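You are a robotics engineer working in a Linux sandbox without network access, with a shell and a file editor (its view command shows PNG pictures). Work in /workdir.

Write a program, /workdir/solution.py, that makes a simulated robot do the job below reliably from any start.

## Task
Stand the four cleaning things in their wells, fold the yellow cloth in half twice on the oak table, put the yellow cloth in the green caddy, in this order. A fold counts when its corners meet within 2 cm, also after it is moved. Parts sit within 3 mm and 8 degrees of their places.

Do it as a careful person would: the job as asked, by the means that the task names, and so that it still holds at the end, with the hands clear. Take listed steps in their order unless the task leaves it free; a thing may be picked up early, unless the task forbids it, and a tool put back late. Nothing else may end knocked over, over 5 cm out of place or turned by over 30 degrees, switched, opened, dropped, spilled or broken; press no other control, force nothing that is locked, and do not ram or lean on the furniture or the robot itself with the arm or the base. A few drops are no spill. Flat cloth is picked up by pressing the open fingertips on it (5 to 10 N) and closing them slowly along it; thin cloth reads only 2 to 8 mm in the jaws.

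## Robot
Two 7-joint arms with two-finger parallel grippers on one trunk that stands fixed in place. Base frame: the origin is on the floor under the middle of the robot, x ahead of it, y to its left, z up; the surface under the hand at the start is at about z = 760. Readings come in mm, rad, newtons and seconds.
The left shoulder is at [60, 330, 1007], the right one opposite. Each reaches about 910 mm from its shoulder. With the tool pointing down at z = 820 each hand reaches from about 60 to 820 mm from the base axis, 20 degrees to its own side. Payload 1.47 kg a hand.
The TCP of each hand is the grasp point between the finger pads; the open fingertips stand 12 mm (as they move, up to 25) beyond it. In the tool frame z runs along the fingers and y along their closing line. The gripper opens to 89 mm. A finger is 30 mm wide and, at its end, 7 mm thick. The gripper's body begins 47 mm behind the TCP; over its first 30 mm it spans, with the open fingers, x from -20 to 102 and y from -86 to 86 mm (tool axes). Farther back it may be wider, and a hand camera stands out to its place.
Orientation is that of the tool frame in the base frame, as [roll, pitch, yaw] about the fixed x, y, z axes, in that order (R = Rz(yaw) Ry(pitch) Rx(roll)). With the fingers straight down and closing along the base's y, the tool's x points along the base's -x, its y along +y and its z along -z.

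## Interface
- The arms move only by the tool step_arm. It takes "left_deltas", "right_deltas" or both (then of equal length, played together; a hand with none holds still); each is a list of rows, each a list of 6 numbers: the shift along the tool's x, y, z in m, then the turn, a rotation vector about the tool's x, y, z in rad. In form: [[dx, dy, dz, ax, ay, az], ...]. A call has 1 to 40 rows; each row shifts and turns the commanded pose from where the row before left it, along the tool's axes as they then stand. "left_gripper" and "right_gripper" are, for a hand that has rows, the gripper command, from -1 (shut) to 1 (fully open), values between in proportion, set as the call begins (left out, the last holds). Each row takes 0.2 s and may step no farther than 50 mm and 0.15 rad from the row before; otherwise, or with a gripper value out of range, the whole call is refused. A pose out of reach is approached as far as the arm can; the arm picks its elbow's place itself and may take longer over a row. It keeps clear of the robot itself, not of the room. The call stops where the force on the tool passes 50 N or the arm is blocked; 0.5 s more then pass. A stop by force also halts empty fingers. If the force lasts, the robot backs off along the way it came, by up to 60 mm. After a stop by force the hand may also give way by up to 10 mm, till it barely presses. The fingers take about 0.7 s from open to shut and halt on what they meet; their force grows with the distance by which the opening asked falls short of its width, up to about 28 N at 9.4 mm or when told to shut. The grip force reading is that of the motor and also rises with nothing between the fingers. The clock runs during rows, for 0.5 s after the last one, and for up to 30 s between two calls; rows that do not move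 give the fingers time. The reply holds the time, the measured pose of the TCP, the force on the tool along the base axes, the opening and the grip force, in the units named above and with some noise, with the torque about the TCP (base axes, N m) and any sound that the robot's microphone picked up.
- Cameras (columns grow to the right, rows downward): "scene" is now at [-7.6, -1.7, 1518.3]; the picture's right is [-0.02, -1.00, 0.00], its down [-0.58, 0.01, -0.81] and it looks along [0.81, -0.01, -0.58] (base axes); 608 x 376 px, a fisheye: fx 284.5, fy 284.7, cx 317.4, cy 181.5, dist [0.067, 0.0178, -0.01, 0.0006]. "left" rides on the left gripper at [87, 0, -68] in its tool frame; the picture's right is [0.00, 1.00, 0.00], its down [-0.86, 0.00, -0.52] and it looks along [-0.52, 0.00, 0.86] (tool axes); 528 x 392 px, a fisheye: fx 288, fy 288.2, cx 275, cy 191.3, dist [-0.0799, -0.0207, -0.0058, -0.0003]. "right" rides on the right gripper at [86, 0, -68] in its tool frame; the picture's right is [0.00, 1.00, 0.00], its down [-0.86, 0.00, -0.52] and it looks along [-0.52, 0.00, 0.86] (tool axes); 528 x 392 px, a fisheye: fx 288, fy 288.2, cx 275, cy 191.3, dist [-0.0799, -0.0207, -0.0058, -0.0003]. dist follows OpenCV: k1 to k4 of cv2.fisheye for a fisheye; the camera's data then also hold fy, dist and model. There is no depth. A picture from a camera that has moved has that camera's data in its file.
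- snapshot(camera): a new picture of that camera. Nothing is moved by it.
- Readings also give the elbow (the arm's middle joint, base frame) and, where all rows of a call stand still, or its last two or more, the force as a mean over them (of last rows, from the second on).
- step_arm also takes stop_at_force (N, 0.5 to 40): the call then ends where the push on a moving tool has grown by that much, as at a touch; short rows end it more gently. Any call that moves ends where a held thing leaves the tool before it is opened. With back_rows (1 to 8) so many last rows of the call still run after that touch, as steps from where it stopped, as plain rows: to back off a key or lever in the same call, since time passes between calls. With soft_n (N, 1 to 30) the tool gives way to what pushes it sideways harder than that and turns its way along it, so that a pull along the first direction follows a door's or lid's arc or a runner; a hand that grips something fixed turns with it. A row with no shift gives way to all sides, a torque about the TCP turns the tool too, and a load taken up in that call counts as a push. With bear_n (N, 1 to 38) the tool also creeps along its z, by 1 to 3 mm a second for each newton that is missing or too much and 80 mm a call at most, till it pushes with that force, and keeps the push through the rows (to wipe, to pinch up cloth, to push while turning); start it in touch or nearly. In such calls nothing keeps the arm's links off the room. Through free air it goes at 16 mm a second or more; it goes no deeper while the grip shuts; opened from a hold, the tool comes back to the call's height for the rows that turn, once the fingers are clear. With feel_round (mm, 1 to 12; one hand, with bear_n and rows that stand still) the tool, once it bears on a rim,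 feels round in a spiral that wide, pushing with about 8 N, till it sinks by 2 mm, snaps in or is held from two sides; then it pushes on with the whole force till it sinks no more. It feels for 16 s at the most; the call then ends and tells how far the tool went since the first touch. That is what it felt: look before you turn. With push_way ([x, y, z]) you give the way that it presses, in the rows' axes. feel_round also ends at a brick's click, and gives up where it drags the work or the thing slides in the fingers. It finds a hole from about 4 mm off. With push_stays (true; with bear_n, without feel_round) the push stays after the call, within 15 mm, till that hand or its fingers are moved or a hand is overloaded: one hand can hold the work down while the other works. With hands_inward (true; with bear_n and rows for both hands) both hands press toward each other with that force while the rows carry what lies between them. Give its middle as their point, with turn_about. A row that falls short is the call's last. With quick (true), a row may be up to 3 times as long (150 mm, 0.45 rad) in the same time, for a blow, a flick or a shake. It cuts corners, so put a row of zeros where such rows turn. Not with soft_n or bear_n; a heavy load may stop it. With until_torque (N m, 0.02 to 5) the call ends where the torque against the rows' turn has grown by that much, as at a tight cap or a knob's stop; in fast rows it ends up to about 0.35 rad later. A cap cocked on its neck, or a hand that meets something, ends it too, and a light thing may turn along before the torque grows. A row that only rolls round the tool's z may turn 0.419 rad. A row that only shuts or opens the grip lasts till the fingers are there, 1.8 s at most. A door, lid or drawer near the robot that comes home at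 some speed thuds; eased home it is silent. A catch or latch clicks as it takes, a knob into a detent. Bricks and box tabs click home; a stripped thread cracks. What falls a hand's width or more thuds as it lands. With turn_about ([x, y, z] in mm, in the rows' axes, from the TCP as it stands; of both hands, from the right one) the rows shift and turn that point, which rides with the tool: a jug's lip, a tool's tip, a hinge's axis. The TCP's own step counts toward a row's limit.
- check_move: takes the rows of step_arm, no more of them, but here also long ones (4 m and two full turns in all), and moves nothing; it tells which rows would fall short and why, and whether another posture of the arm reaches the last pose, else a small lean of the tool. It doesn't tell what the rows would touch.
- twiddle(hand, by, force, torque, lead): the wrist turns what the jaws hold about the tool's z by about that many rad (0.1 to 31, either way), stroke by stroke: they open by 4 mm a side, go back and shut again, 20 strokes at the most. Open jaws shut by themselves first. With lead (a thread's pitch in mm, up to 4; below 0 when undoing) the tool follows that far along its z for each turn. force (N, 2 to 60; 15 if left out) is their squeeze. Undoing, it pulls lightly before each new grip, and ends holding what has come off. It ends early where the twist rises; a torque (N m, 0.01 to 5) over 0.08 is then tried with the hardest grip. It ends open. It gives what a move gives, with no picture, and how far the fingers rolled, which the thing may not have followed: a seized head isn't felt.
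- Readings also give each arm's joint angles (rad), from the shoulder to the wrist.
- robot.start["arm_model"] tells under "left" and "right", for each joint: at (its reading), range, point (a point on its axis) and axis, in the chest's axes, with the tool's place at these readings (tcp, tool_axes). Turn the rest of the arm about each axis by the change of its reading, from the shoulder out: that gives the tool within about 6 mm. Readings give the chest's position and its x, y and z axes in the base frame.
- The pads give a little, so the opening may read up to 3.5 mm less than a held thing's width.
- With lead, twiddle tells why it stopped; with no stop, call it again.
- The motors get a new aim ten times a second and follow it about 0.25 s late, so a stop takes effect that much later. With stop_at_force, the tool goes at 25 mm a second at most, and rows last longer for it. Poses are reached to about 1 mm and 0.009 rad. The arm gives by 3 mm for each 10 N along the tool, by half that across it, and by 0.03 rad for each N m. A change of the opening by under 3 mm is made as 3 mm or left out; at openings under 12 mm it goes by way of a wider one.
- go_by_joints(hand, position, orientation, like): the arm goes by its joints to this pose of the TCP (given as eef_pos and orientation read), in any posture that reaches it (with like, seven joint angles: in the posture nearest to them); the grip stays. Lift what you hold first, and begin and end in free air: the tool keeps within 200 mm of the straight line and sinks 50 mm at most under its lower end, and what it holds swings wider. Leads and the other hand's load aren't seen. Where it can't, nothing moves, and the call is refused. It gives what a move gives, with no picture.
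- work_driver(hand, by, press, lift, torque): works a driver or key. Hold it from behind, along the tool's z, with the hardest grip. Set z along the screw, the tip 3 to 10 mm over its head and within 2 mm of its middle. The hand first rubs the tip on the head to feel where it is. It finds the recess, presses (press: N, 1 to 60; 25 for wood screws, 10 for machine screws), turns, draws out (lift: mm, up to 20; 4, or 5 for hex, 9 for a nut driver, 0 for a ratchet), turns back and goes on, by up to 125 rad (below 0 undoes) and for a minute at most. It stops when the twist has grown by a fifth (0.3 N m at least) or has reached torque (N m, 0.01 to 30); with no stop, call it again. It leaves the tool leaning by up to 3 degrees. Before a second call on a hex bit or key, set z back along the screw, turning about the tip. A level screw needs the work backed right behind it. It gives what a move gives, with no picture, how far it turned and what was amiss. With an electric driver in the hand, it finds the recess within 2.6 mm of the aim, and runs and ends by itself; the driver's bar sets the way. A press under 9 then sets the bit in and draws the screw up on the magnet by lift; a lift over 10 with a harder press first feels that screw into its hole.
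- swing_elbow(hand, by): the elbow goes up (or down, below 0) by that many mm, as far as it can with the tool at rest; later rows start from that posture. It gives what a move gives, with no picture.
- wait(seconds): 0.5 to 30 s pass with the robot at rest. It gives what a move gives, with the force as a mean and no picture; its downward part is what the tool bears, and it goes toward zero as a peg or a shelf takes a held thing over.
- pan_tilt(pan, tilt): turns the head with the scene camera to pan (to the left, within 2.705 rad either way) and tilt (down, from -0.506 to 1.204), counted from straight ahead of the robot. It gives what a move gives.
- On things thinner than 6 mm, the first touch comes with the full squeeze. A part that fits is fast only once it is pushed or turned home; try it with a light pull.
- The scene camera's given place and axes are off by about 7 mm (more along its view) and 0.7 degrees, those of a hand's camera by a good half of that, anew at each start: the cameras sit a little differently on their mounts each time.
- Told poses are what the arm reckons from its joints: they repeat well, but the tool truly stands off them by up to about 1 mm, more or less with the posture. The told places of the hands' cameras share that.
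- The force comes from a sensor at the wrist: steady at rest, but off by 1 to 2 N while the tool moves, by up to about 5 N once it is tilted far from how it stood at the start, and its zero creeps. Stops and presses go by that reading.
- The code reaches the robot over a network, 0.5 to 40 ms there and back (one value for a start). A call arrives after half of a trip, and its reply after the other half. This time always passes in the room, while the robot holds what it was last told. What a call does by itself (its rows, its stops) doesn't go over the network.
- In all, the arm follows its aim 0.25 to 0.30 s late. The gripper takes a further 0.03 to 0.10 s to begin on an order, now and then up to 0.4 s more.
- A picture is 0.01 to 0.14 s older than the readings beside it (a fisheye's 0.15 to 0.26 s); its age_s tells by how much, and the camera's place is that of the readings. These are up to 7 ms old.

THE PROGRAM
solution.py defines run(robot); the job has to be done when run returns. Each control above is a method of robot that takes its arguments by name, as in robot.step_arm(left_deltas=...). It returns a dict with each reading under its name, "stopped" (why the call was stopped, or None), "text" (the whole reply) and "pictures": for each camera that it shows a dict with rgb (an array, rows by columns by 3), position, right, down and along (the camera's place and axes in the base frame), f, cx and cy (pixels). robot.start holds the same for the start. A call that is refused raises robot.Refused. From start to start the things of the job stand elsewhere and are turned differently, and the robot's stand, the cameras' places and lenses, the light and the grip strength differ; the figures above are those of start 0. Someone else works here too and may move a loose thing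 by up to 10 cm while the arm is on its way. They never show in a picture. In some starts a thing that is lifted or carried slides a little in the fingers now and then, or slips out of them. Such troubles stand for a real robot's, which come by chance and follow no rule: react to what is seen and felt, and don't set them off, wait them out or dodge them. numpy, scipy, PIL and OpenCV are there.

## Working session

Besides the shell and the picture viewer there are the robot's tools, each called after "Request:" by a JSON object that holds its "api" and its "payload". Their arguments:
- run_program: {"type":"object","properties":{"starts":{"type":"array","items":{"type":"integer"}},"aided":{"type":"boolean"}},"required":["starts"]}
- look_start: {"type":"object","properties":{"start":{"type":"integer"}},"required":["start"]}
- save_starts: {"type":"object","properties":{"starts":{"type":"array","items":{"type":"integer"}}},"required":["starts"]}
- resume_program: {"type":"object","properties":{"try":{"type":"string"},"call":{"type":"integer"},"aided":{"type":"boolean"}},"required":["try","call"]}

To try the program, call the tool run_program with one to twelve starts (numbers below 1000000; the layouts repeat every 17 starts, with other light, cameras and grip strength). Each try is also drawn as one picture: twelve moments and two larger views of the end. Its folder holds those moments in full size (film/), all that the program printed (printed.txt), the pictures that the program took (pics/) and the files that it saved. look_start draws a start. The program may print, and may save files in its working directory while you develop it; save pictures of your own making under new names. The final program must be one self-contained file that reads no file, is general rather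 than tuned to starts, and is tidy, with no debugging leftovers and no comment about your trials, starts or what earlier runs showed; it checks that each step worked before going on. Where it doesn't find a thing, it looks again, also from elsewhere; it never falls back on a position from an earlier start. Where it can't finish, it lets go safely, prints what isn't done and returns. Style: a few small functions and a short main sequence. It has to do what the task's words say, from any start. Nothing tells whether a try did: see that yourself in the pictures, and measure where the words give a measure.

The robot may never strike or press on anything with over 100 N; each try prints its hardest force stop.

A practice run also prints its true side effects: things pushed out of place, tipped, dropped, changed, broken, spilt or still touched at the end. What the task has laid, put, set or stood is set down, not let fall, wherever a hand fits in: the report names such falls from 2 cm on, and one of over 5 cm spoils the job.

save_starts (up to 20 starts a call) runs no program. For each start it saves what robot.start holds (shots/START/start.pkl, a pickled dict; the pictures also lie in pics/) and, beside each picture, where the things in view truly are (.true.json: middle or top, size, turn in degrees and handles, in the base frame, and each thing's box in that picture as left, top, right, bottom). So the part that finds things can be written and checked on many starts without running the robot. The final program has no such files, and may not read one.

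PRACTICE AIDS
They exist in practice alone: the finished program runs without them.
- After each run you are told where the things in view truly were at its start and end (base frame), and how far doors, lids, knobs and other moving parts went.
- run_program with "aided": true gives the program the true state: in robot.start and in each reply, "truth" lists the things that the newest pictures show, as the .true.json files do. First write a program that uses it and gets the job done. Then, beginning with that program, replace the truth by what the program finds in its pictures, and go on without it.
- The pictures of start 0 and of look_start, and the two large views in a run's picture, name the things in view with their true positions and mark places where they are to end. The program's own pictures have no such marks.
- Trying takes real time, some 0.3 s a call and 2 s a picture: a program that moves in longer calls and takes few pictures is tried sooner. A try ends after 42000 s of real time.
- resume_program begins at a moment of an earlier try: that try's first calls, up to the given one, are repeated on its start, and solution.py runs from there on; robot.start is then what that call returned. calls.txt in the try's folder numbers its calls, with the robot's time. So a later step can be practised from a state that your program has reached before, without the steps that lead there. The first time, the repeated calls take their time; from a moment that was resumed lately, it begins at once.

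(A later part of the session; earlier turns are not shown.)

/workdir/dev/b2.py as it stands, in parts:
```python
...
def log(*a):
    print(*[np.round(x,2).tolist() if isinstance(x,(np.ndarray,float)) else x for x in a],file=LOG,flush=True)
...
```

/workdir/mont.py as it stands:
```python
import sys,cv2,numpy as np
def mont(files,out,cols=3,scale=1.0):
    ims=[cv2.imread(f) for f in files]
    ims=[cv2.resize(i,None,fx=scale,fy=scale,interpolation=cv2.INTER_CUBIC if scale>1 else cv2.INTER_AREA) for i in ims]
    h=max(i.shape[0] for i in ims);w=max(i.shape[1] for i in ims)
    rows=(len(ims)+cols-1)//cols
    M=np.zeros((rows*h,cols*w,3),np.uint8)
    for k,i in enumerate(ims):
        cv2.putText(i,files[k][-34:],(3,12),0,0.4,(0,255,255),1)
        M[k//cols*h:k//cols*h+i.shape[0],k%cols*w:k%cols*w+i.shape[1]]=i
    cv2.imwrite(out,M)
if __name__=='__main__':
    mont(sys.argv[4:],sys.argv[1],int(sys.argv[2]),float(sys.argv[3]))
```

Request:
{"api": "run_program", "payload": {"starts": [4,5,10,12,0,6], "aided": true}}

```text
start 4: the program ran to its end; ended at 34 s after 16 calls; force stops 0; side effects: none; picture: runs/011_start4/film.png
truly, at the start (base frame, mm): green caddy middle [454.0, 161.0, 773.0], turned -90.0 degrees; screen spray middle [701.0, 235.0, 818.0], turned 43.0 degrees; alcohol bottle middle [397.0, 371.0, 805.0], turned -63.0 degrees; swab tube middle [456.0, 377.0, 804.0], turned -136.0 degrees; lens brush middle [696.0, 388.0, 805.0], turned -99.0 degrees; yellow cloth middle [473.0, -270.0, 777.0], its own corners [[504.0, -208.0, 761.0], [432.0, -256.0, 761.0], [405.0, -385.0, 761.0], [579.0, -250.0, 761.0]], 27% lying open; green caddy top [454.0, 132.0, 764.0], turned -90.0 degrees; mains connector middle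 [665.0, 123.0, 767.0], turned 0.0 degrees; fan tester switch middle [655.0, 8.0, 788.0], turned to -9.0 degrees (shut -9.0, open 9.0); fan tester middle [690.0, 0.0, 776.0], turned -90.0 degrees; load switch middle [779.0, 131.0, 818.0], turned to -9.0 degrees (shut -9.0, open 9.0)
truly, at the end (base frame, mm): green caddy middle [454.0, 161.0, 773.0], turned -90.0 degrees; screen spray middle [701.0, 235.0, 818.0], turned 43.0 degrees; alcohol bottle middle [397.0, 371.0, 805.0], turned -63.0 degrees; swab tube middle [456.0, 377.0, 804.0], turned -136.0 degrees; lens brush middle [696.0, 388.0, 805.0], turned -99.0 degrees; yellow cloth middle [475.0, -269.0, 776.0], its own corners [[504.0, -208.0, 761.0], [432.0, -256.0, 761.0], [405.0, -385.0, 761.0], [579.0, -240.0, 761.0]], 28% lying open; green caddy top [454.0, 132.0, 764.0], turned -90.0 degrees; parts dish middle [665.0, -540.0, 770.0], turned -90.0 degrees; base cover middle [791.0, -319.0, 800.0], turned -94.0 degrees; power brick middle [791.0, -325.0, 780.0], turned -94.0 degrees; mains connector middle [665.0, 123.0, 767.0], turned 0.0 degrees; cross screwdriver middle [405.0, -780.0, 775.0], turned -88.0 degrees; brick cover middle [530.0, -765.0, 797.0], turned -94.0 degrees; grey power brick middle [530.0, -765.0, 777.0], turned -94.0 degrees; fan tester switch middle [655.0, 8.0, 788.0], turned to -9.0 degrees (shut -9.0, open 9.0); fan tester middle [690.0, 0.0, 776.0], turned -90.0 degrees
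truly, parts that move: fan tester switch turns from -9 (shut) to 9 (open) degrees: -9 at the start, -9 to -9 on the way, -9 at the end; load switch turns from -9 (shut) to 9 (open) degrees: -9 at the start, -9 to -9 on the way, -9 at the end; blower rotor turns from 0 (shut) to 360 (open) degrees: 0 at the start, 0 to 0 on the way, 0 at the end; current dial turns from 0 (shut) to 240 (open) degrees: -0 at the start, -0 to -0 on the way, -0 at the end; quiet fan rotor turns from 0 (shut) to 360 (open) degrees: 0 at the start, 0 to 0 on the way, 0 at the end
solution.py:73: RuntimeWarning: Mean of empty slice.
  I,J=np.nonzero(m); v=np.stack([40-I,40-J],1); v=v[np.linalg.norm(v,axis=1)<r].mean(0)
  ret = um.true_divide(

start 5: the program ran to its end; ended at 134 s after 86 calls; force stops 0; side effects: none; picture: runs/011_start5/film.png
truly, at the start (base frame, mm): green caddy middle [532.0, 247.0, 773.0], turned -172.0 degrees; screen spray middle [577.0, 442.0, 818.0], turned 170.0 degrees; alcohol bottle middle [724.0, 472.0, 805.0], turned -3.0 degrees; swab tube middle [482.0, 467.0, 804.0], turned 84.0 degrees; lens brush middle [716.0, 394.0, 805.0], turned -84.0 degrees; yellow cloth middle [547.0, -99.0, 777.0], its own corners [[581.0, -36.0, 768.0], [516.0, -81.0, 761.0], [515.0, -222.0, 761.0], [649.0, -79.0, 762.0]], 25% lying open; green caddy top [503.0, 243.0, 764.0], turned -172.0 degrees; fan tester switch middle [705.0, 58.0, 788.0], turned to -9.0 degrees (shut -9.0, open 9.0); fan tester middle [741.0, 50.0, 776.0], turned -90.0 degrees; mains connector middle [715.0, 173.0, 767.0], turned 0.0 degrees; fan tester battery middle [782.0, 50.0, 771.0], turned -90.0 degrees; current dial middle [827.0, 123.0, 825.0], turned to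 -0.0 degrees (shut 0.0, open 240.0)
truly, at the end (base frame, mm): green caddy middle [532.0, 247.0, 773.0], turned -172.0 degrees; screen spray middle [577.0, 442.0, 818.0], turned 170.0 degrees; alcohol bottle middle [724.0, 472.0, 805.0], turned -3.0 degrees; swab tube middle [482.0, 467.0, 804.0], turned 84.0 degrees; lens brush middle [716.0, 394.0, 805.0], turned -84.0 degrees; yellow cloth middle [473.0, -153.0, 769.0], its own corners [[482.0, -111.0, 763.0], [530.0, -238.0, 761.0], [476.0, 4.0, 768.0], [607.0, -129.0, 771.0]], 39% lying open; green caddy top [503.0, 243.0, 764.0], turned -172.0 degrees; fan tester switch middle [705.0, 58.0, 788.0], turned to -9.0 degrees (shut -9.0, open 9.0); fan tester middle [741.0, 50.0, 776.0], turned -90.0 degrees; fan tester battery middle [782.0, 50.0, 771.0], turned -90.0 degrees; mains connector middle [715.0, 173.0, 767.0], turned 0.0 degrees; current dial middle [827.0, 123.0, 825.0], turned to -0.0 degrees (shut 0.0, open 240.0); cross screwdriver middle [903.0, -161.0, 773.0], turned -29.0 degrees; base cover middle [841.0, -269.0, 800.0], turned -94.0 degrees; load switch middle [829.0, 181.0, 818.0], turned to -9.0 degrees (shut -9.0, open 9.0); power brick middle [841.0, -275.0, 780.0], turned -94.0 degrees
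truly, parts that move: fan tester switch turns from -9 (shut) to 9 (open) degrees: -9 at the start, -9 to -9 on the way, -9 at the end; current dial turns from 0 (shut) to 240 (open) degrees: -0 at the start, -0 to -0 on the way, -0 at the end; load switch turns from -9 (shut) to 9 (open) degrees: -9 at the start, -9 to -9 on the way, -9 at the end; blower rotor turns from 0 (shut) to 360 (open) degrees: 0 at the start, 0 to 0 on the way, 0 at the end

start 10: the program ran to its end; ended at 116 s after 86 calls; force stops 2, the hardest at 59 N; side effects: none; picture: runs/011_start10/film.png
truly, at the start (base frame, mm): green caddy middle [552.0, 147.0, 773.0], turned -91.0 degrees; screen spray middle [729.0, 434.0, 818.0], turned 142.0 degrees; alcohol bottle middle [712.0, 151.0, 805.0], turned 37.0 degrees; swab tube middle [567.0, 341.0, 804.0], turned -79.0 degrees; lens brush middle [691.0, 222.0, 805.0], turned -98.0 degrees; yellow cloth middle [577.0, -186.0, 776.0], its own corners [[580.0, -130.0, 769.0], [535.0, -189.0, 761.0], [580.0, -310.0, 761.0], [661.0, -107.0, 761.0]], 27% lying open; green caddy top [551.0, 118.0, 764.0], turned -91.0 degrees; fan tester switch middle [755.0, 8.0, 788.0], turned to -9.0 degrees (shut -9.0, open 9.0); fan tester middle [790.0, 0.0, 776.0], turned -90.0 degrees
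truly, at the end (base frame, mm): green caddy middle [572.0, 148.0, 773.0], turned -88.0 degrees; screen spray middle [729.0, 434.0, 818.0], turned 142.0 degrees; alcohol bottle middle [712.0, 151.0, 805.0], turned 37.0 degrees; swab tube middle [567.0, 341.0, 804.0], turned -79.0 degrees; lens brush middle [691.0, 222.0, 805.0], turned -98.0 degrees; yellow cloth middle [519.0, -33.0, 772.0], its own corners [[445.0, 38.0, 771.0], [521.0, -139.0, 762.0], [441.0, 61.0, 761.0], [702.0, -4.0, 765.0]], 34% lying open; oak table top [970.0, -370.0, 760.0], turned -90.0 degrees; green caddy top [573.0, 119.0, 764.0], turned -88.0 degrees; fan tester switch middle [755.0, 8.0, 788.0], turned to -9.0 degrees (shut -9.0, open 9.0); fan tester middle [790.0, 0.0, 776.0], turned -90.0 degrees; mains connector middle [765.0, 123.0, 767.0], turned 0.0 degrees; fan tester battery middle [832.0, 0.0, 771.0], turned -90.0 degrees; current dial middle [877.0, 73.0, 825.0], turned to -0.0 degrees (shut 0.0, open 240.0); load switch middle [879.0, 131.0, 818.0], turned to -9.0 degrees (shut -9.0, open 9.0); cross screwdriver middle [953.0, -211.0, 773.0], turned -29.0 degrees; load tester middle [914.0, 100.0, 789.0], turned -90.0 degrees
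truly, parts that move: fan tester switch turns from -9 (shut) to 9 (open) degrees: -9 at the start, -9 to -9 on the way, -9 at the end; current dial turns from 0 (shut) to 240 (open) degrees: -0 at the start, -0 to -0 on the way, -0 at the end; load switch turns from -9 (shut) to 9 (open) degrees: -9 at the start, -9 to -9 on the way, -9 at the end

start 12: the program ran to its end; ended at 125 s after 80 calls; force stops 0; side effects: none; picture: runs/011_start12/film.png
truly, at the start (base frame, mm): green caddy middle [568.0, -21.0, 773.0], turned -81.0 degrees; screen spray middle [751.0, 321.0, 818.0], turned 107.0 degrees; alcohol bottle middle [546.0, 352.0, 805.0], turned 34.0 degrees; swab tube middle [536.0, 206.0, 804.0], turned 127.0 degrees; lens brush middle [669.0, 215.0, 805.0], turned -100.0 degrees; yellow cloth middle [608.0, -329.0, 776.0], its own corners [[602.0, -260.0, 770.0], [571.0, -327.0, 761.0], [608.0, -451.0, 764.0], [700.0, -263.0, 761.0]], 27% lying open; green caddy top [573.0, -50.0, 764.0], turned -81.0 degrees; fan tester switch middle [755.0, -42.0, 788.0], turned to -9.0 degrees (shut -9.0, open 9.0)
truly, at the end (base frame, mm): green caddy middle [585.0, -19.0, 773.0], turned -75.0 degrees; screen spray middle [751.0, 321.0, 818.0], turned 107.0 degrees; alcohol bottle middle [546.0, 352.0, 805.0], turned 34.0 degrees; swab tube middle [536.0, 206.0, 804.0], turned 127.0 degrees; lens brush middle [669.0, 215.0, 805.0], turned -100.0 degrees; yellow cloth middle [571.0, -469.0, 773.0], its own corners [[594.0, -459.0, 766.0], [589.0, -461.0, 771.0], [573.0, -429.0, 762.0], [611.0, -454.0, 761.0]], 26% lying open; oak table top [970.0, -420.0, 760.0], turned -90.0 degrees; green caddy top [592.0, -47.0,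 764.0], turned -75.0 degrees; parts dish middle [765.0, -590.0, 770.0], turned -90.0 degrees; cover screw middle [615.0, -738.0, 799.0], turned -94.0 degrees; cover screw middle [655.0, -741.0, 799.0], turned -94.0 degrees; base cover middle [891.0, -369.0, 800.0], turned -94.0 degrees; power brick middle [891.0, -375.0, 780.0], turned -94.0 degrees; fan tester switch middle [755.0, -42.0, 788.0], turned to -9.0 degrees (shut -9.0, open 9.0); mains connector middle [765.0, 73.0, 767.0], turned 0.0 degrees; brick cover middle [630.0, -815.0, 797.0], turned -94.0 degrees
truly, parts that move: fan tester switch turns from -9 (shut) to 9 (open) degrees: -9 at the start, -9 to -9 on the way, -9 at the end; blower rotor turns from 0 (shut) to 360 (open) degrees: 0 at the start, 0 to 0 on the way, 0 at the end; current dial turns from 0 (shut) to 240 (open) degrees: -0 at the start, -0 to -0 on the way, -0 at the end; load switch turns from -9 (shut) to 9 (open) degrees: -9 at the start, -9 to -9 on the way, -9 at the end

start 0: the program ran to its end; ended at 40 s after 16 calls; force stops 0; side effects: none; picture: runs/011_start0/film.png
truly, at the start (base frame, mm): green caddy middle [556.0, 246.0, 773.0], turned -87.0 degrees; screen spray middle [718.0, 230.0, 818.0], turned 180.0 degrees; alcohol bottle middle [601.0, 478.0, 805.0], turned -126.0 degrees; swab tube middle [761.0, 455.0, 804.0], turned 131.0 degrees; lens brush middle [615.0, 419.0, 805.0], turned -114.0 degrees; yellow cloth middle [586.0, -190.0, 775.0], its own corners [[614.0, -122.0, 767.0], [551.0, -170.0, 761.0], [543.0, -313.0, 761.0], [700.0, -167.0, 762.0]], 27% lying open; green caddy top [557.0, 217.0, 764.0], turned -87.0 degrees; fan tester switch middle [755.0, 58.0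, 788.0], turned to -9.0 degrees (shut -9.0, open 9.0); fan tester middle [791.0, 50.0, 776.0], turned -90.0 degrees; mains connector middle [765.0, 173.0, 767.0], turned 0.0 degrees; fan tester battery middle [832.0, 50.0, 771.0], turned -90.0 degrees
truly, at the end (base frame, mm): green caddy middle [556.0, 246.0, 773.0], turned -87.0 degrees; screen spray middle [718.0, 230.0, 818.0], turned 180.0 degrees; alcohol bottle middle [601.0, 478.0, 805.0], turned -126.0 degrees; swab tube middle [761.0, 455.0, 804.0], turned 131.0 degrees; lens brush middle [615.0, 419.0, 805.0], turned -114.0 degrees; yellow cloth middle [587.0, -189.0, 775.0], its own corners [[614.0, -122.0, 767.0], [551.0, -170.0, 761.0], [543.0, -313.0, 761.0], [702.0, -160.0, 762.0]], 28% lying open; green caddy top [557.0, 217.0, 764.0], turned -87.0 degrees; parts dish middle [765.0, -490.0, 770.0], turned -90.0 degrees; base cover middle [891.0, -269.0, 800.0], turned -94.0 degrees; power brick middle [891.0, -275.0, 780.0], turned -94.0 degrees; cross screwdriver middle [953.0, -161.0, 773.0], turned -29.0 degrees; fan tester switch middle [755.0, 58.0, 788.0], turned to -9.0 degrees (shut -9.0, open 9.0); fan tester middle [791.0, 50.0, 776.0], turned -90.0 degrees; blower rotor middle [977.0, -298.0, 772.0], turned to 0.0 degrees (shut 0.0, open 360.0); large blower middle [979.0, -293.0, 773.0], turned -93.0 degrees
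truly, parts that move: fan tester switch turns from -9 (shut) to 9 (open) degrees: -9 at the start, -9 to -9 on the way, -9 at the end; quiet fan rotor turns from 0 (shut) to 360 (open) degrees: 0 at the start, 0 to 0 on the way, 0 at the end; blower rotor turns from 0 (shut) to 360 (open) degrees: 0 at the start, 0 to 0 on the way, 0 at the end; current dial turns from 0 (shut) to 240 (open) degrees: -0 at the start, -0 to -0 on the way, -0 at the end; load switch turns from -9 (shut) to 9 (open) degrees: -9 at the start, -9 to -9 on the way, -9 at the end
solution.py:73: RuntimeWarning: Mean of empty slice.
  I,J=np.nonzero(m); v=np.stack([40-I,40-J],1); v=v[np.linalg.norm(v,axis=1)<r].mean(0)
  ret = um.true_divide(

start 6: the program ran to its end; ended at 108 s after 75 calls; force stops 0; side effects: none; picture: runs/011_start6/film.png
truly, at the start (base frame, mm): green caddy middle [534.0, 80.0, 773.0], turned -98.0 degrees; screen spray middle [402.0, 386.0, 818.0], turned -33.0 degrees; alcohol bottle middle [500.0, 369.0, 805.0], turned 42.0 degrees; swab tube middle [550.0, 303.0, 804.0], turned 35.0 degrees; lens brush middle [695.0, 321.0, 805.0], turned -124.0 degrees; yellow cloth middle [468.0, -270.0, 774.0], its own corners [[474.0, -204.0, 768.0], [436.0, -270.0, 761.0], [483.0, -402.0, 761.0], [534.0, -187.0, 761.0]], 27% lying open; green caddy top [529.0, 51.0, 764.0], turned -98.0 degrees; fan tester switch middle [705.0, -42.0, 788.0], turned to -9.0 degrees (shut -9.0, open 9.0); fan tester middle [740.0, -50.0, 776.0], turned -90.0 degrees; mains connector middle [715.0, 74.0, 767.0], turned 0.0 degrees; fan tester battery middle [782.0, -50.0, 771.0], turned -90.0 degrees; current dial middle [827.0, 23.0, 825.0], turned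 to -0.0 degrees (shut 0.0, open 240.0)
truly, at the end (base frame, mm): green caddy middle [534.0, 80.0, 773.0], turned -98.0 degrees; screen spray middle [402.0, 386.0, 818.0], turned -33.0 degrees; alcohol bottle middle [500.0, 369.0, 805.0], turned 42.0 degrees; swab tube middle [550.0, 303.0, 804.0], turned 35.0 degrees; lens brush middle [695.0, 321.0, 805.0], turned -124.0 degrees; yellow cloth middle [485.0, -247.0, 770.0], its own corners [[466.0, -93.0, 765.0], [466.0, -299.0, 764.0], [367.0, -390.0, 747.0], [515.0, -222.0, 786.0]], 42% lying open; oak table top [920.0, -420.0, 760.0], turned -90.0 degrees; green caddy top [529.0, 51.0, 764.0], turned -98.0 degrees; fan tester switch middle [705.0, -42.0, 788.0], turned to -9.0 degrees (shut -9.0, open 9.0); fan tester middle [740.0, -50.0, 776.0], turned -90.0 degrees; mains connector middle [715.0, 74.0, 767.0], turned 0.0 degrees; base cover middle [841.0, -368.0, 800.0], turned -94.0 degrees; fan tester battery middle [782.0, -50.0, 771.0], turned -90.0 degrees; power brick middle [841.0, -374.0, 780.0], turned -94.0 degrees; cross screwdriver middle [903.0, -260.0, 773.0], turned -29.0 degrees; current dial middle [827.0, 23.0, 825.0], turned to -0.0 degrees (shut 0.0, open 240.0)
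truly, parts that move: fan tester switch turns from -9 (shut) to 9 (open) degrees: -9 at the start, -9 to -9 on the way, -9 at the end; current dial turns from 0 (shut) to 240 (open) degrees: -0 at the start, -0 to -0 on the way, -0 at the end; load switch turns from -9 (shut) to 9 (open) degrees: -9 at the start, -9 to -9 on the way, -9 at the end; blower rotor turns from 0 (shut) to 360 (open) degrees: 0 at the start, 0 to 0 on the way, 0 at the end; quiet fan rotor turns from 0 (shut) to 360 (open) degrees: 0 at the start, 0 to 0 on the way, 0 at the end
```

```bash
cd /workdir; cat > lg.py <<'E'
import sys,re,glob
for f in sorted(glob.glob(f'runs/{int(sys.argv[1]):03d}_start*/log.txt')):
    print('==',f.split('/')[1]); prev=''
    for l in open(f):
        l=re.sub(r' wall \d+','',l.rstrip())
        if l.startswith('   cloth'): prev=l.split(); continue
        if l.startswith('   gaps'): l='  '+prev[1]+' '+l[24:]+' open '+prev[-2]
        if len(sys.argv)>2 and not re.search(sys.argv[2],l): continue
        print(l[:170])
E
python lg.py 11
```

```text
== 011_start0
xe 439 yl 80.15
 held t 19.8 r [687.8, -167.0, 792.7] F[0.3, 0.1, -0.1] w0.0 g21.2
goal [636.89, -30.0]
left d [nan, nan] [nan, nan, 860.0, nan, 0.0, 0.0]
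right d [0.82, 0.57] [552.83, -306.11, 860.0, -5.67, 0.0, 0.0]
each('left',Q['left'],645),width=w)
                                      ~~~~^^^^^^^^^^^^^^^^^^^^^^^^^^^^^^^^^^^^^^^^^^^^
  File "solution.py", line 52, in go
    def go(s,h,q,**kw): return s.move(**{h:q},**kw)
                               ~~~~~~^^^^^^^^^^^^^^
  File "solution.py", line 37, in move
    n=max(1,*[int(np.ceil(max(np.linalg.norm((w[k+1]-w[k])[:3])/step,np.linalg.norm((w[k+1]-w[k])[3:])/0.135))) for w in ways.values()])
              ~~~^^^^^^^^^^^^^^^^^^^^^^^^^^^^^^^^^^^^^^^^^^^^^^^^^^^^^^^^^^^^^^^^^^^^^^^^^^^^^^^^^^^^^^^^^^^^^^
ValueError: cannot convert float NaN to integer

== 011_start10
xe 431 yl -15.66
 held t 14.4 r [653.5, -116.8, 793.8] F[0.3, 0.0, 0.0] w1.9 g20.1
goal [633.32, -35.66]
left d [0.5, -0.87] [621.94, -42.43, 860.0, -4.19, 0.0, 0.0]
right d [-0.37, 0.93] [657.57, -281.85, 860.0, -4.33, 0.0, 0.0]
 held t 42.4 l [621.3, -42.3, 791.7] F[0.5, 0.2, 0.3] w1.9 g8.9
 held t 48.2 r [657.6, -281.5, 793.1] F[0.3, 0.2, 0.0] w0.5 g28.2
STOPPED stopped in row 8 (right hand): the held thing left the tool; the commanded pose is now the measured one
span 314 0.05
  hang [273, 131, 194, 289] 339 t 60.0 open 0.17
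  FLAT [262, 210, 188, 270] 270 t 73.1 open 0.33
mid [550.05, 20.43] [581.93, -47.33]
STOPPED stopped in row 9 (left hand): the arm was blocked (hand on the other arm); the commanded pose is now the measured one
SHORT left [3.65, -2.83, 13.2, -0.0, 0.01, 0.0]
 held t 82.8 l [551.9, 20.0, 818.6] F[0.2, 0.4, -0.1] w0.0 g22.1
STOPPED stopped in row 2 (left hand): the force on the tool passed its limit at 50 N (the readings are from after the stop) (hand on the other arm); the commanded pose is
 held t 92.5 r [597.4, -61.9, 863.9] F[-0.6, -1.5, -4.3] w23.3 g26.1
  pinched [260, 215, 193, 269] 269 t 92.5 open 0.34
SHORT left [-1.69, 17.91, -45.9, 0.11, -0.05, 0.06]
SHORT right [11.81, -7.11, 0.1, 0.13, 0.03, 0.04]
  hang1 [260, 215, 193, 269] 269 t 94.1 open 0.34
SHORT left [-42.3, 154.21, 120.0, 0.08, -0.07, 0.09]
SHORT right [-31.6, 128.6, 165.6, 0.1, 0.04, 0.04]
  laid [260, 215, 193, 269] 269 t 94.9 open 0.34
STOPPED stopped in row 3 (left hand): the force on the tool passed its limit at 59 N (the readings are from after the stop) (hand on the other arm); the commanded pose is
  FOLD1 [260, 215, 193, 269] 269 t 100.8 open 0.34
SHORT right [0.5, -10.72, 15.7, 0.12, 0.05, 0.0]
SHORT right [0.4, -10.72, 88.1, 0.12, 0.05, 0.0]
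SHORT right [0.8, -9.02, 95.8, 0.1, 0.05, 0.0]
 held t 109.3 r [563.4, -80.6, 863.5] F[0.4, 0.2, 0.1] w0.0 g23.1
  pinched2 [260, 215, 193, 269] 269 t 109.3 open 0.34
SHORT right [0.3, -8.52, 17.3, 0.1, 0.04, -0.0]
  lift60 [260, 215, 193, 269] 269 t 110.1 open 0.34
SHORT right [0.2, -8.62, -87.7, 0.1, 0.04, -0.0]
  hang2 [260, 215, 193, 269] 269 t 110.8 open 0.34
SHORT right [0.3, 71.48, 73.9, 0.1, 0.04, -0.0]
  laid2 [260, 215, 193, 269] 269 t 111.6 open 0.34
SHORT right [-1.6, -1.9, -6.2, -0.0, -0.01, -0.02]
SHORT right [1.0, 1.68, 6.9, -0.0, 0.01, 0.01]
  FOLD2 [260, 215, 193, 269] 269 t 115.9 open 0.34
== 011_start12
xe 432 yl -195.47
 held t 18.6 r [692.1, -272.0, 793.7] F[0.1, 0.1, -0.4] w2.4 g4.4
goal [466.04, -215.47]
left d [0.91, -0.42] [465.87, -229.08, 860.0, -3.58, 0.0, 0.0]
right d [-0.91, 0.42] [676.1, -315.98, 860.0, -3.57, 0.0, 0.0]
 held t 37.8 l [465.5, -228.7, 793.0] F[0.4, 0.1, 0.0] w2.0 g27.8
 held t 47.6 r [675.7, -315.8, 793.7] F[0.0, 0.0, -0.6] w2.8 g6.6
span 266 1.5
  hang [228, 264, 253, 295] 373 t 55.4 open 0.14
  FLAT [284, 273, 292, 287] 407 t 68.9 open 0.93
mid [603.08, -156.53] [587.31, -463.51]
SHORT left [-0.48, -1.97, 12.02, 0.01, -0.0, -0.01]
 held t 82.9 l [602.1, -156.3, 794.5] F[-0.2, 0.5, -0.4] w30.8 g19.0
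 held t 88.3 r [586.4, -463.7, 795.0] F[-0.1, 0.2, -0.1] w2.4 g28.3
  pinched [289, 253, 292, 291] 407 t 88.3 open 0.91
  hang1 [270, 20, 206, 254] 270 t 91.0 open 0.47
  laid [256, 53, 196, 279] 279 t 94.2 open 0.5
  FOLD1 [256, 55, 197, 284] 284 t 102.9 open 0.53
 held t 114.6 r [558.7, -448.9, 797.1] F[0.1, 0.2, 0.1] w4.4 g6.9
  pinched2 [257, 49, 187, 269] 269 t 114.6 open 0.49
  lift60 [247, 53, 164, 246] 247 t 116.5 open 0.42
  hang2 [76, 45, 93, 97] 102 t 118.1 open 0.11
  laid2 [17, 37, 16, 39] 39 t 121.6 open 0.26
  FOLD2 [18, 37, 7, 45] 45 t 125.3 open 0.26
== 011_start4
xe 334 yl -0.0
 held t 15.0 r [566.8, -252.0, 793.8] F[-0.6, -0.5, 0.0] w0.0 g20.3
goal [567.12, -110.0]
left d [nan, nan] [nan, nan, 860.0, nan, 0.0, 0.0]
right d [0.9, 0.44] [415.78, -379.74, 860.0, -5.83, 0.0, 0.0]
each('left',Q['left'],645),width=w)
                                      ~~~~^^^^^^^^^^^^^^^^^^^^^^^^^^^^^^^^^^^^^^^^^^^^
  File "solution.py", line 52, in go
    def go(s,h,q,**kw): return s.move(**{h:q},**kw)
                               ~~~~~~^^^^^^^^^^^^^^
  File "solution.py", line 37, in move
    n=max(1,*[int(np.ceil(max(np.linalg.norm((w[k+1]-w[k])[:3])/step,np.linalg.norm((w[k+1]-w[k])[3:])/0.135))) for w in ways.values()])
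              ~~~^^^^^^^^^^^^^^^^^^^^^^^^^^^^^^^^^^^^^^^^^^^^^^^^^^^^^^^^^^^^^^^^^^^^^^^^^^^^^^^^^^^^^^^^^^^^^^
ValueError: cannot convert float NaN to integer

== 011_start5
xe 381 yl 99.4
 held t 23.2 r [638.5, -85.3, 791.2] F[0.0, 0.3, -0.1] w0.0 g0.1
goal [638.65, 61.0]
left d [-0.93, -0.37] [646.86, -85.46, 860.0, -5.9, 0.0, 0.0]
right d [0.62, 0.78] [522.44, -212.59, 860.0, -5.38, 0.0, 0.0]
 held t 45.1 l [647.0, -85.4, 791.7] F[-0.1, -0.1, -0.1] w2.5 g26.9
 held t 51.2 r [522.2, -212.8, 794.5] F[0.0, -0.2, 0.3] w0.0 g21.5
span 314 0.05
  hang [266, 166, 157, 269] 324 t 64.2 open 0.15
  FLAT [269, 212, 175, 268] 333 t 77.2 open 0.47
mid [503.02, 117.97] [456.05, -32.12]
 held t 88.9 l [502.3, 117.1, 795.1] F[-0.1, -0.4, 0.1] w1.9 g27.2
 held t 98.2 r [455.8, -33.3, 801.7] F[-0.2, 0.1, -0.1] w1.9 g7.2
  pinched [258, 200, 162, 239] 328 t 98.2 open 0.45
  hang1 [102, 245, 153, 126] 245 t 100.2 open 0.14
  laid [124, 247, 135, 185] 247 t 104.5 open 0.38
  FOLD1 [127, 248, 136, 187] 248 t 112.5 open 0.39
SHORT right [-0.82, -3.66, 9.3, -0.29, 0.03, 0.0]
SHORT right [-0.92, -4.36, 78.8, -0.29, 0.03, 0.0]
SHORT right [-1.92, -3.86, 94.7, -0.29, 0.03, 0.0]
 held t 126.4 r [525.6, -68.3, 863.4] F[-0.2, -0.2, -0.3] w0.0 g19.6
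  pinched2 [127, 248, 136, 187] 248 t 126.4 open 0.39
SHORT right [-2.02, -4.56, 18.3, -0.29, 0.03, 0.0]
  lift60 [127, 248, 136, 187] 248 t 127.2 open 0.39
SHORT right [-2.62, -3.76, -90.7, -0.28, 0.03, 0.0]
  hang2 [127, 248, 136, 187] 248 t 127.9 open 0.39
SHORT right [-2.32, 76.24, 72.4, -0.29, 0.03, 0.0]
  laid2 [127, 248, 136, 187] 248 t 128.6 open 0.39
  FOLD2 [127, 248, 136, 187] 248 t 133.6 open 0.39
== 011_start6
xe 380 yl -93.13
left d [-0.46, -0.89] [528.47, -197.65, 860.0, -5.19, 0.0, 0.0]
right d [0.26, 0.97] [486.09, -390.4, 860.0, -4.97, 0.0, 0.0]
 held t 24.6 l [528.4, -197.7, 791.8] F[0.0, -0.1, 0.0] w0.0 g0.0
 held t 34.7 r [486.0, -390.5, 794.1] F[0.3, 0.0, -0.2] w2.9 g4.4
span 314 0.1
  hang [175, 266, 165, 267] 342 t 46.4 open 0.15
  FLAT [112, 258, 144, 274] 347 t 60.3 open 0.35
mid [386.23, -316.29] [498.33, -421.39]
 held t 70.7 l [386.2, -317.1, 792.2] F[0.0, 0.3, 0.0] w3.8 g28.3
 held t 75.9 r [498.2, -421.0, 793.6] F[2.2, -1.7, -0.9] w2.6 g27.6
  pinched [110, 261, 163, 282] 341 t 75.9 open 0.31
  hang1 [129, 148, 151, 239] 257 t 78.0 open 0.15
  laid [118, 146, 180, 232] 292 t 82.0 open 0.38
SHORT left [-2.8, -7.57, 6.2, 0.01, -0.01, 0.03]
  FOLD1 [124, 145, 180, 231] 295 t 90.7 open 0.41
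 held t 98.3 r [505.3, -255.6, 795.4] F[-0.1, -0.3, -0.3] w0.0 g23.0
  pinched2 [140, 136, 206, 227] 314 t 98.3 open 0.42
  lift60 [140, 136, 206, 227] 314 t 99.5 open 0.42
  hang2 [140, 136, 206, 227] 314 t 101.0 open 0.42
  laid2 [140, 136, 206, 227] 314 t 104.6 open 0.42
  FOLD2 [140, 136, 206, 227] 314 t 107.9 open 0.42
```

```bash
cd /workdir; grep cloth runs/011_start12/log.txt | cut -c1-120; python mont.py v/a.png 4 0.8 $(ls runs/011_start12/pics/*.png | sed -n 4,19p)
```

```text
   cloth  [[602, -260, 770], [571, -327, 761], [608, -451, 764], [700, -263, 761]] 0.27 822.0
   cloth  [[535, -264, 764], [563, -328, 761], [687, -321, 761], [455, -224, 761]] 0.3 813.0
   cloth hang [[542, -203, 826], [462, -442, 800], [493, -491, 1058], [496, -196, 1049]] 0.14 1066.0
   cloth FLAT [[456, -170, 761], [441, -462, 762], [713, -486, 768], [738, -200, 761]] 0.93 778.0
   cloth pinched [[450, -179, 761], [460, -471, 762], [712, -490, 763], [738, -200, 761]] 0.91 783.0
   cloth hang1 [[460, -308, 762], [579, -471, 801], [565, -484, 805], [730, -296, 763]] 0.47 943.0
   cloth laid toward [[466, -359, 762], [565, -528, 761], [516, -547, 761], [722, -359, 763]] 0.5 800.0
   cloth FOLD1 [[466, -359, 762], [566, -529, 761], [521, -560, 761], [722, -359, 763]] 0.53 801.0
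   cloth pinched2 [[463, -366, 762], [568, -521, 761], [529, -550, 761], [720, -360, 762]] 0.49 799.0
   cloth lift60 [[464, -375, 762], [566, -503, 761], [518, -525, 761], [711, -373, 763]] 0.42 844.0
   cloth hang2 [[553, -466, 761], [580, -472, 850], [550, -478, 817], [629, -471, 761]] 0.11 956.0
   cloth laid2 [[593, -461, 761], [587, -472, 771], [573, -439, 762], [609, -454, 761]] 0.26 800.0
   cloth FOLD2 [[594, -459, 766], [589, -461, 771], [573, -429, 762], [611, -454, 761]] 0.26 797.0
```

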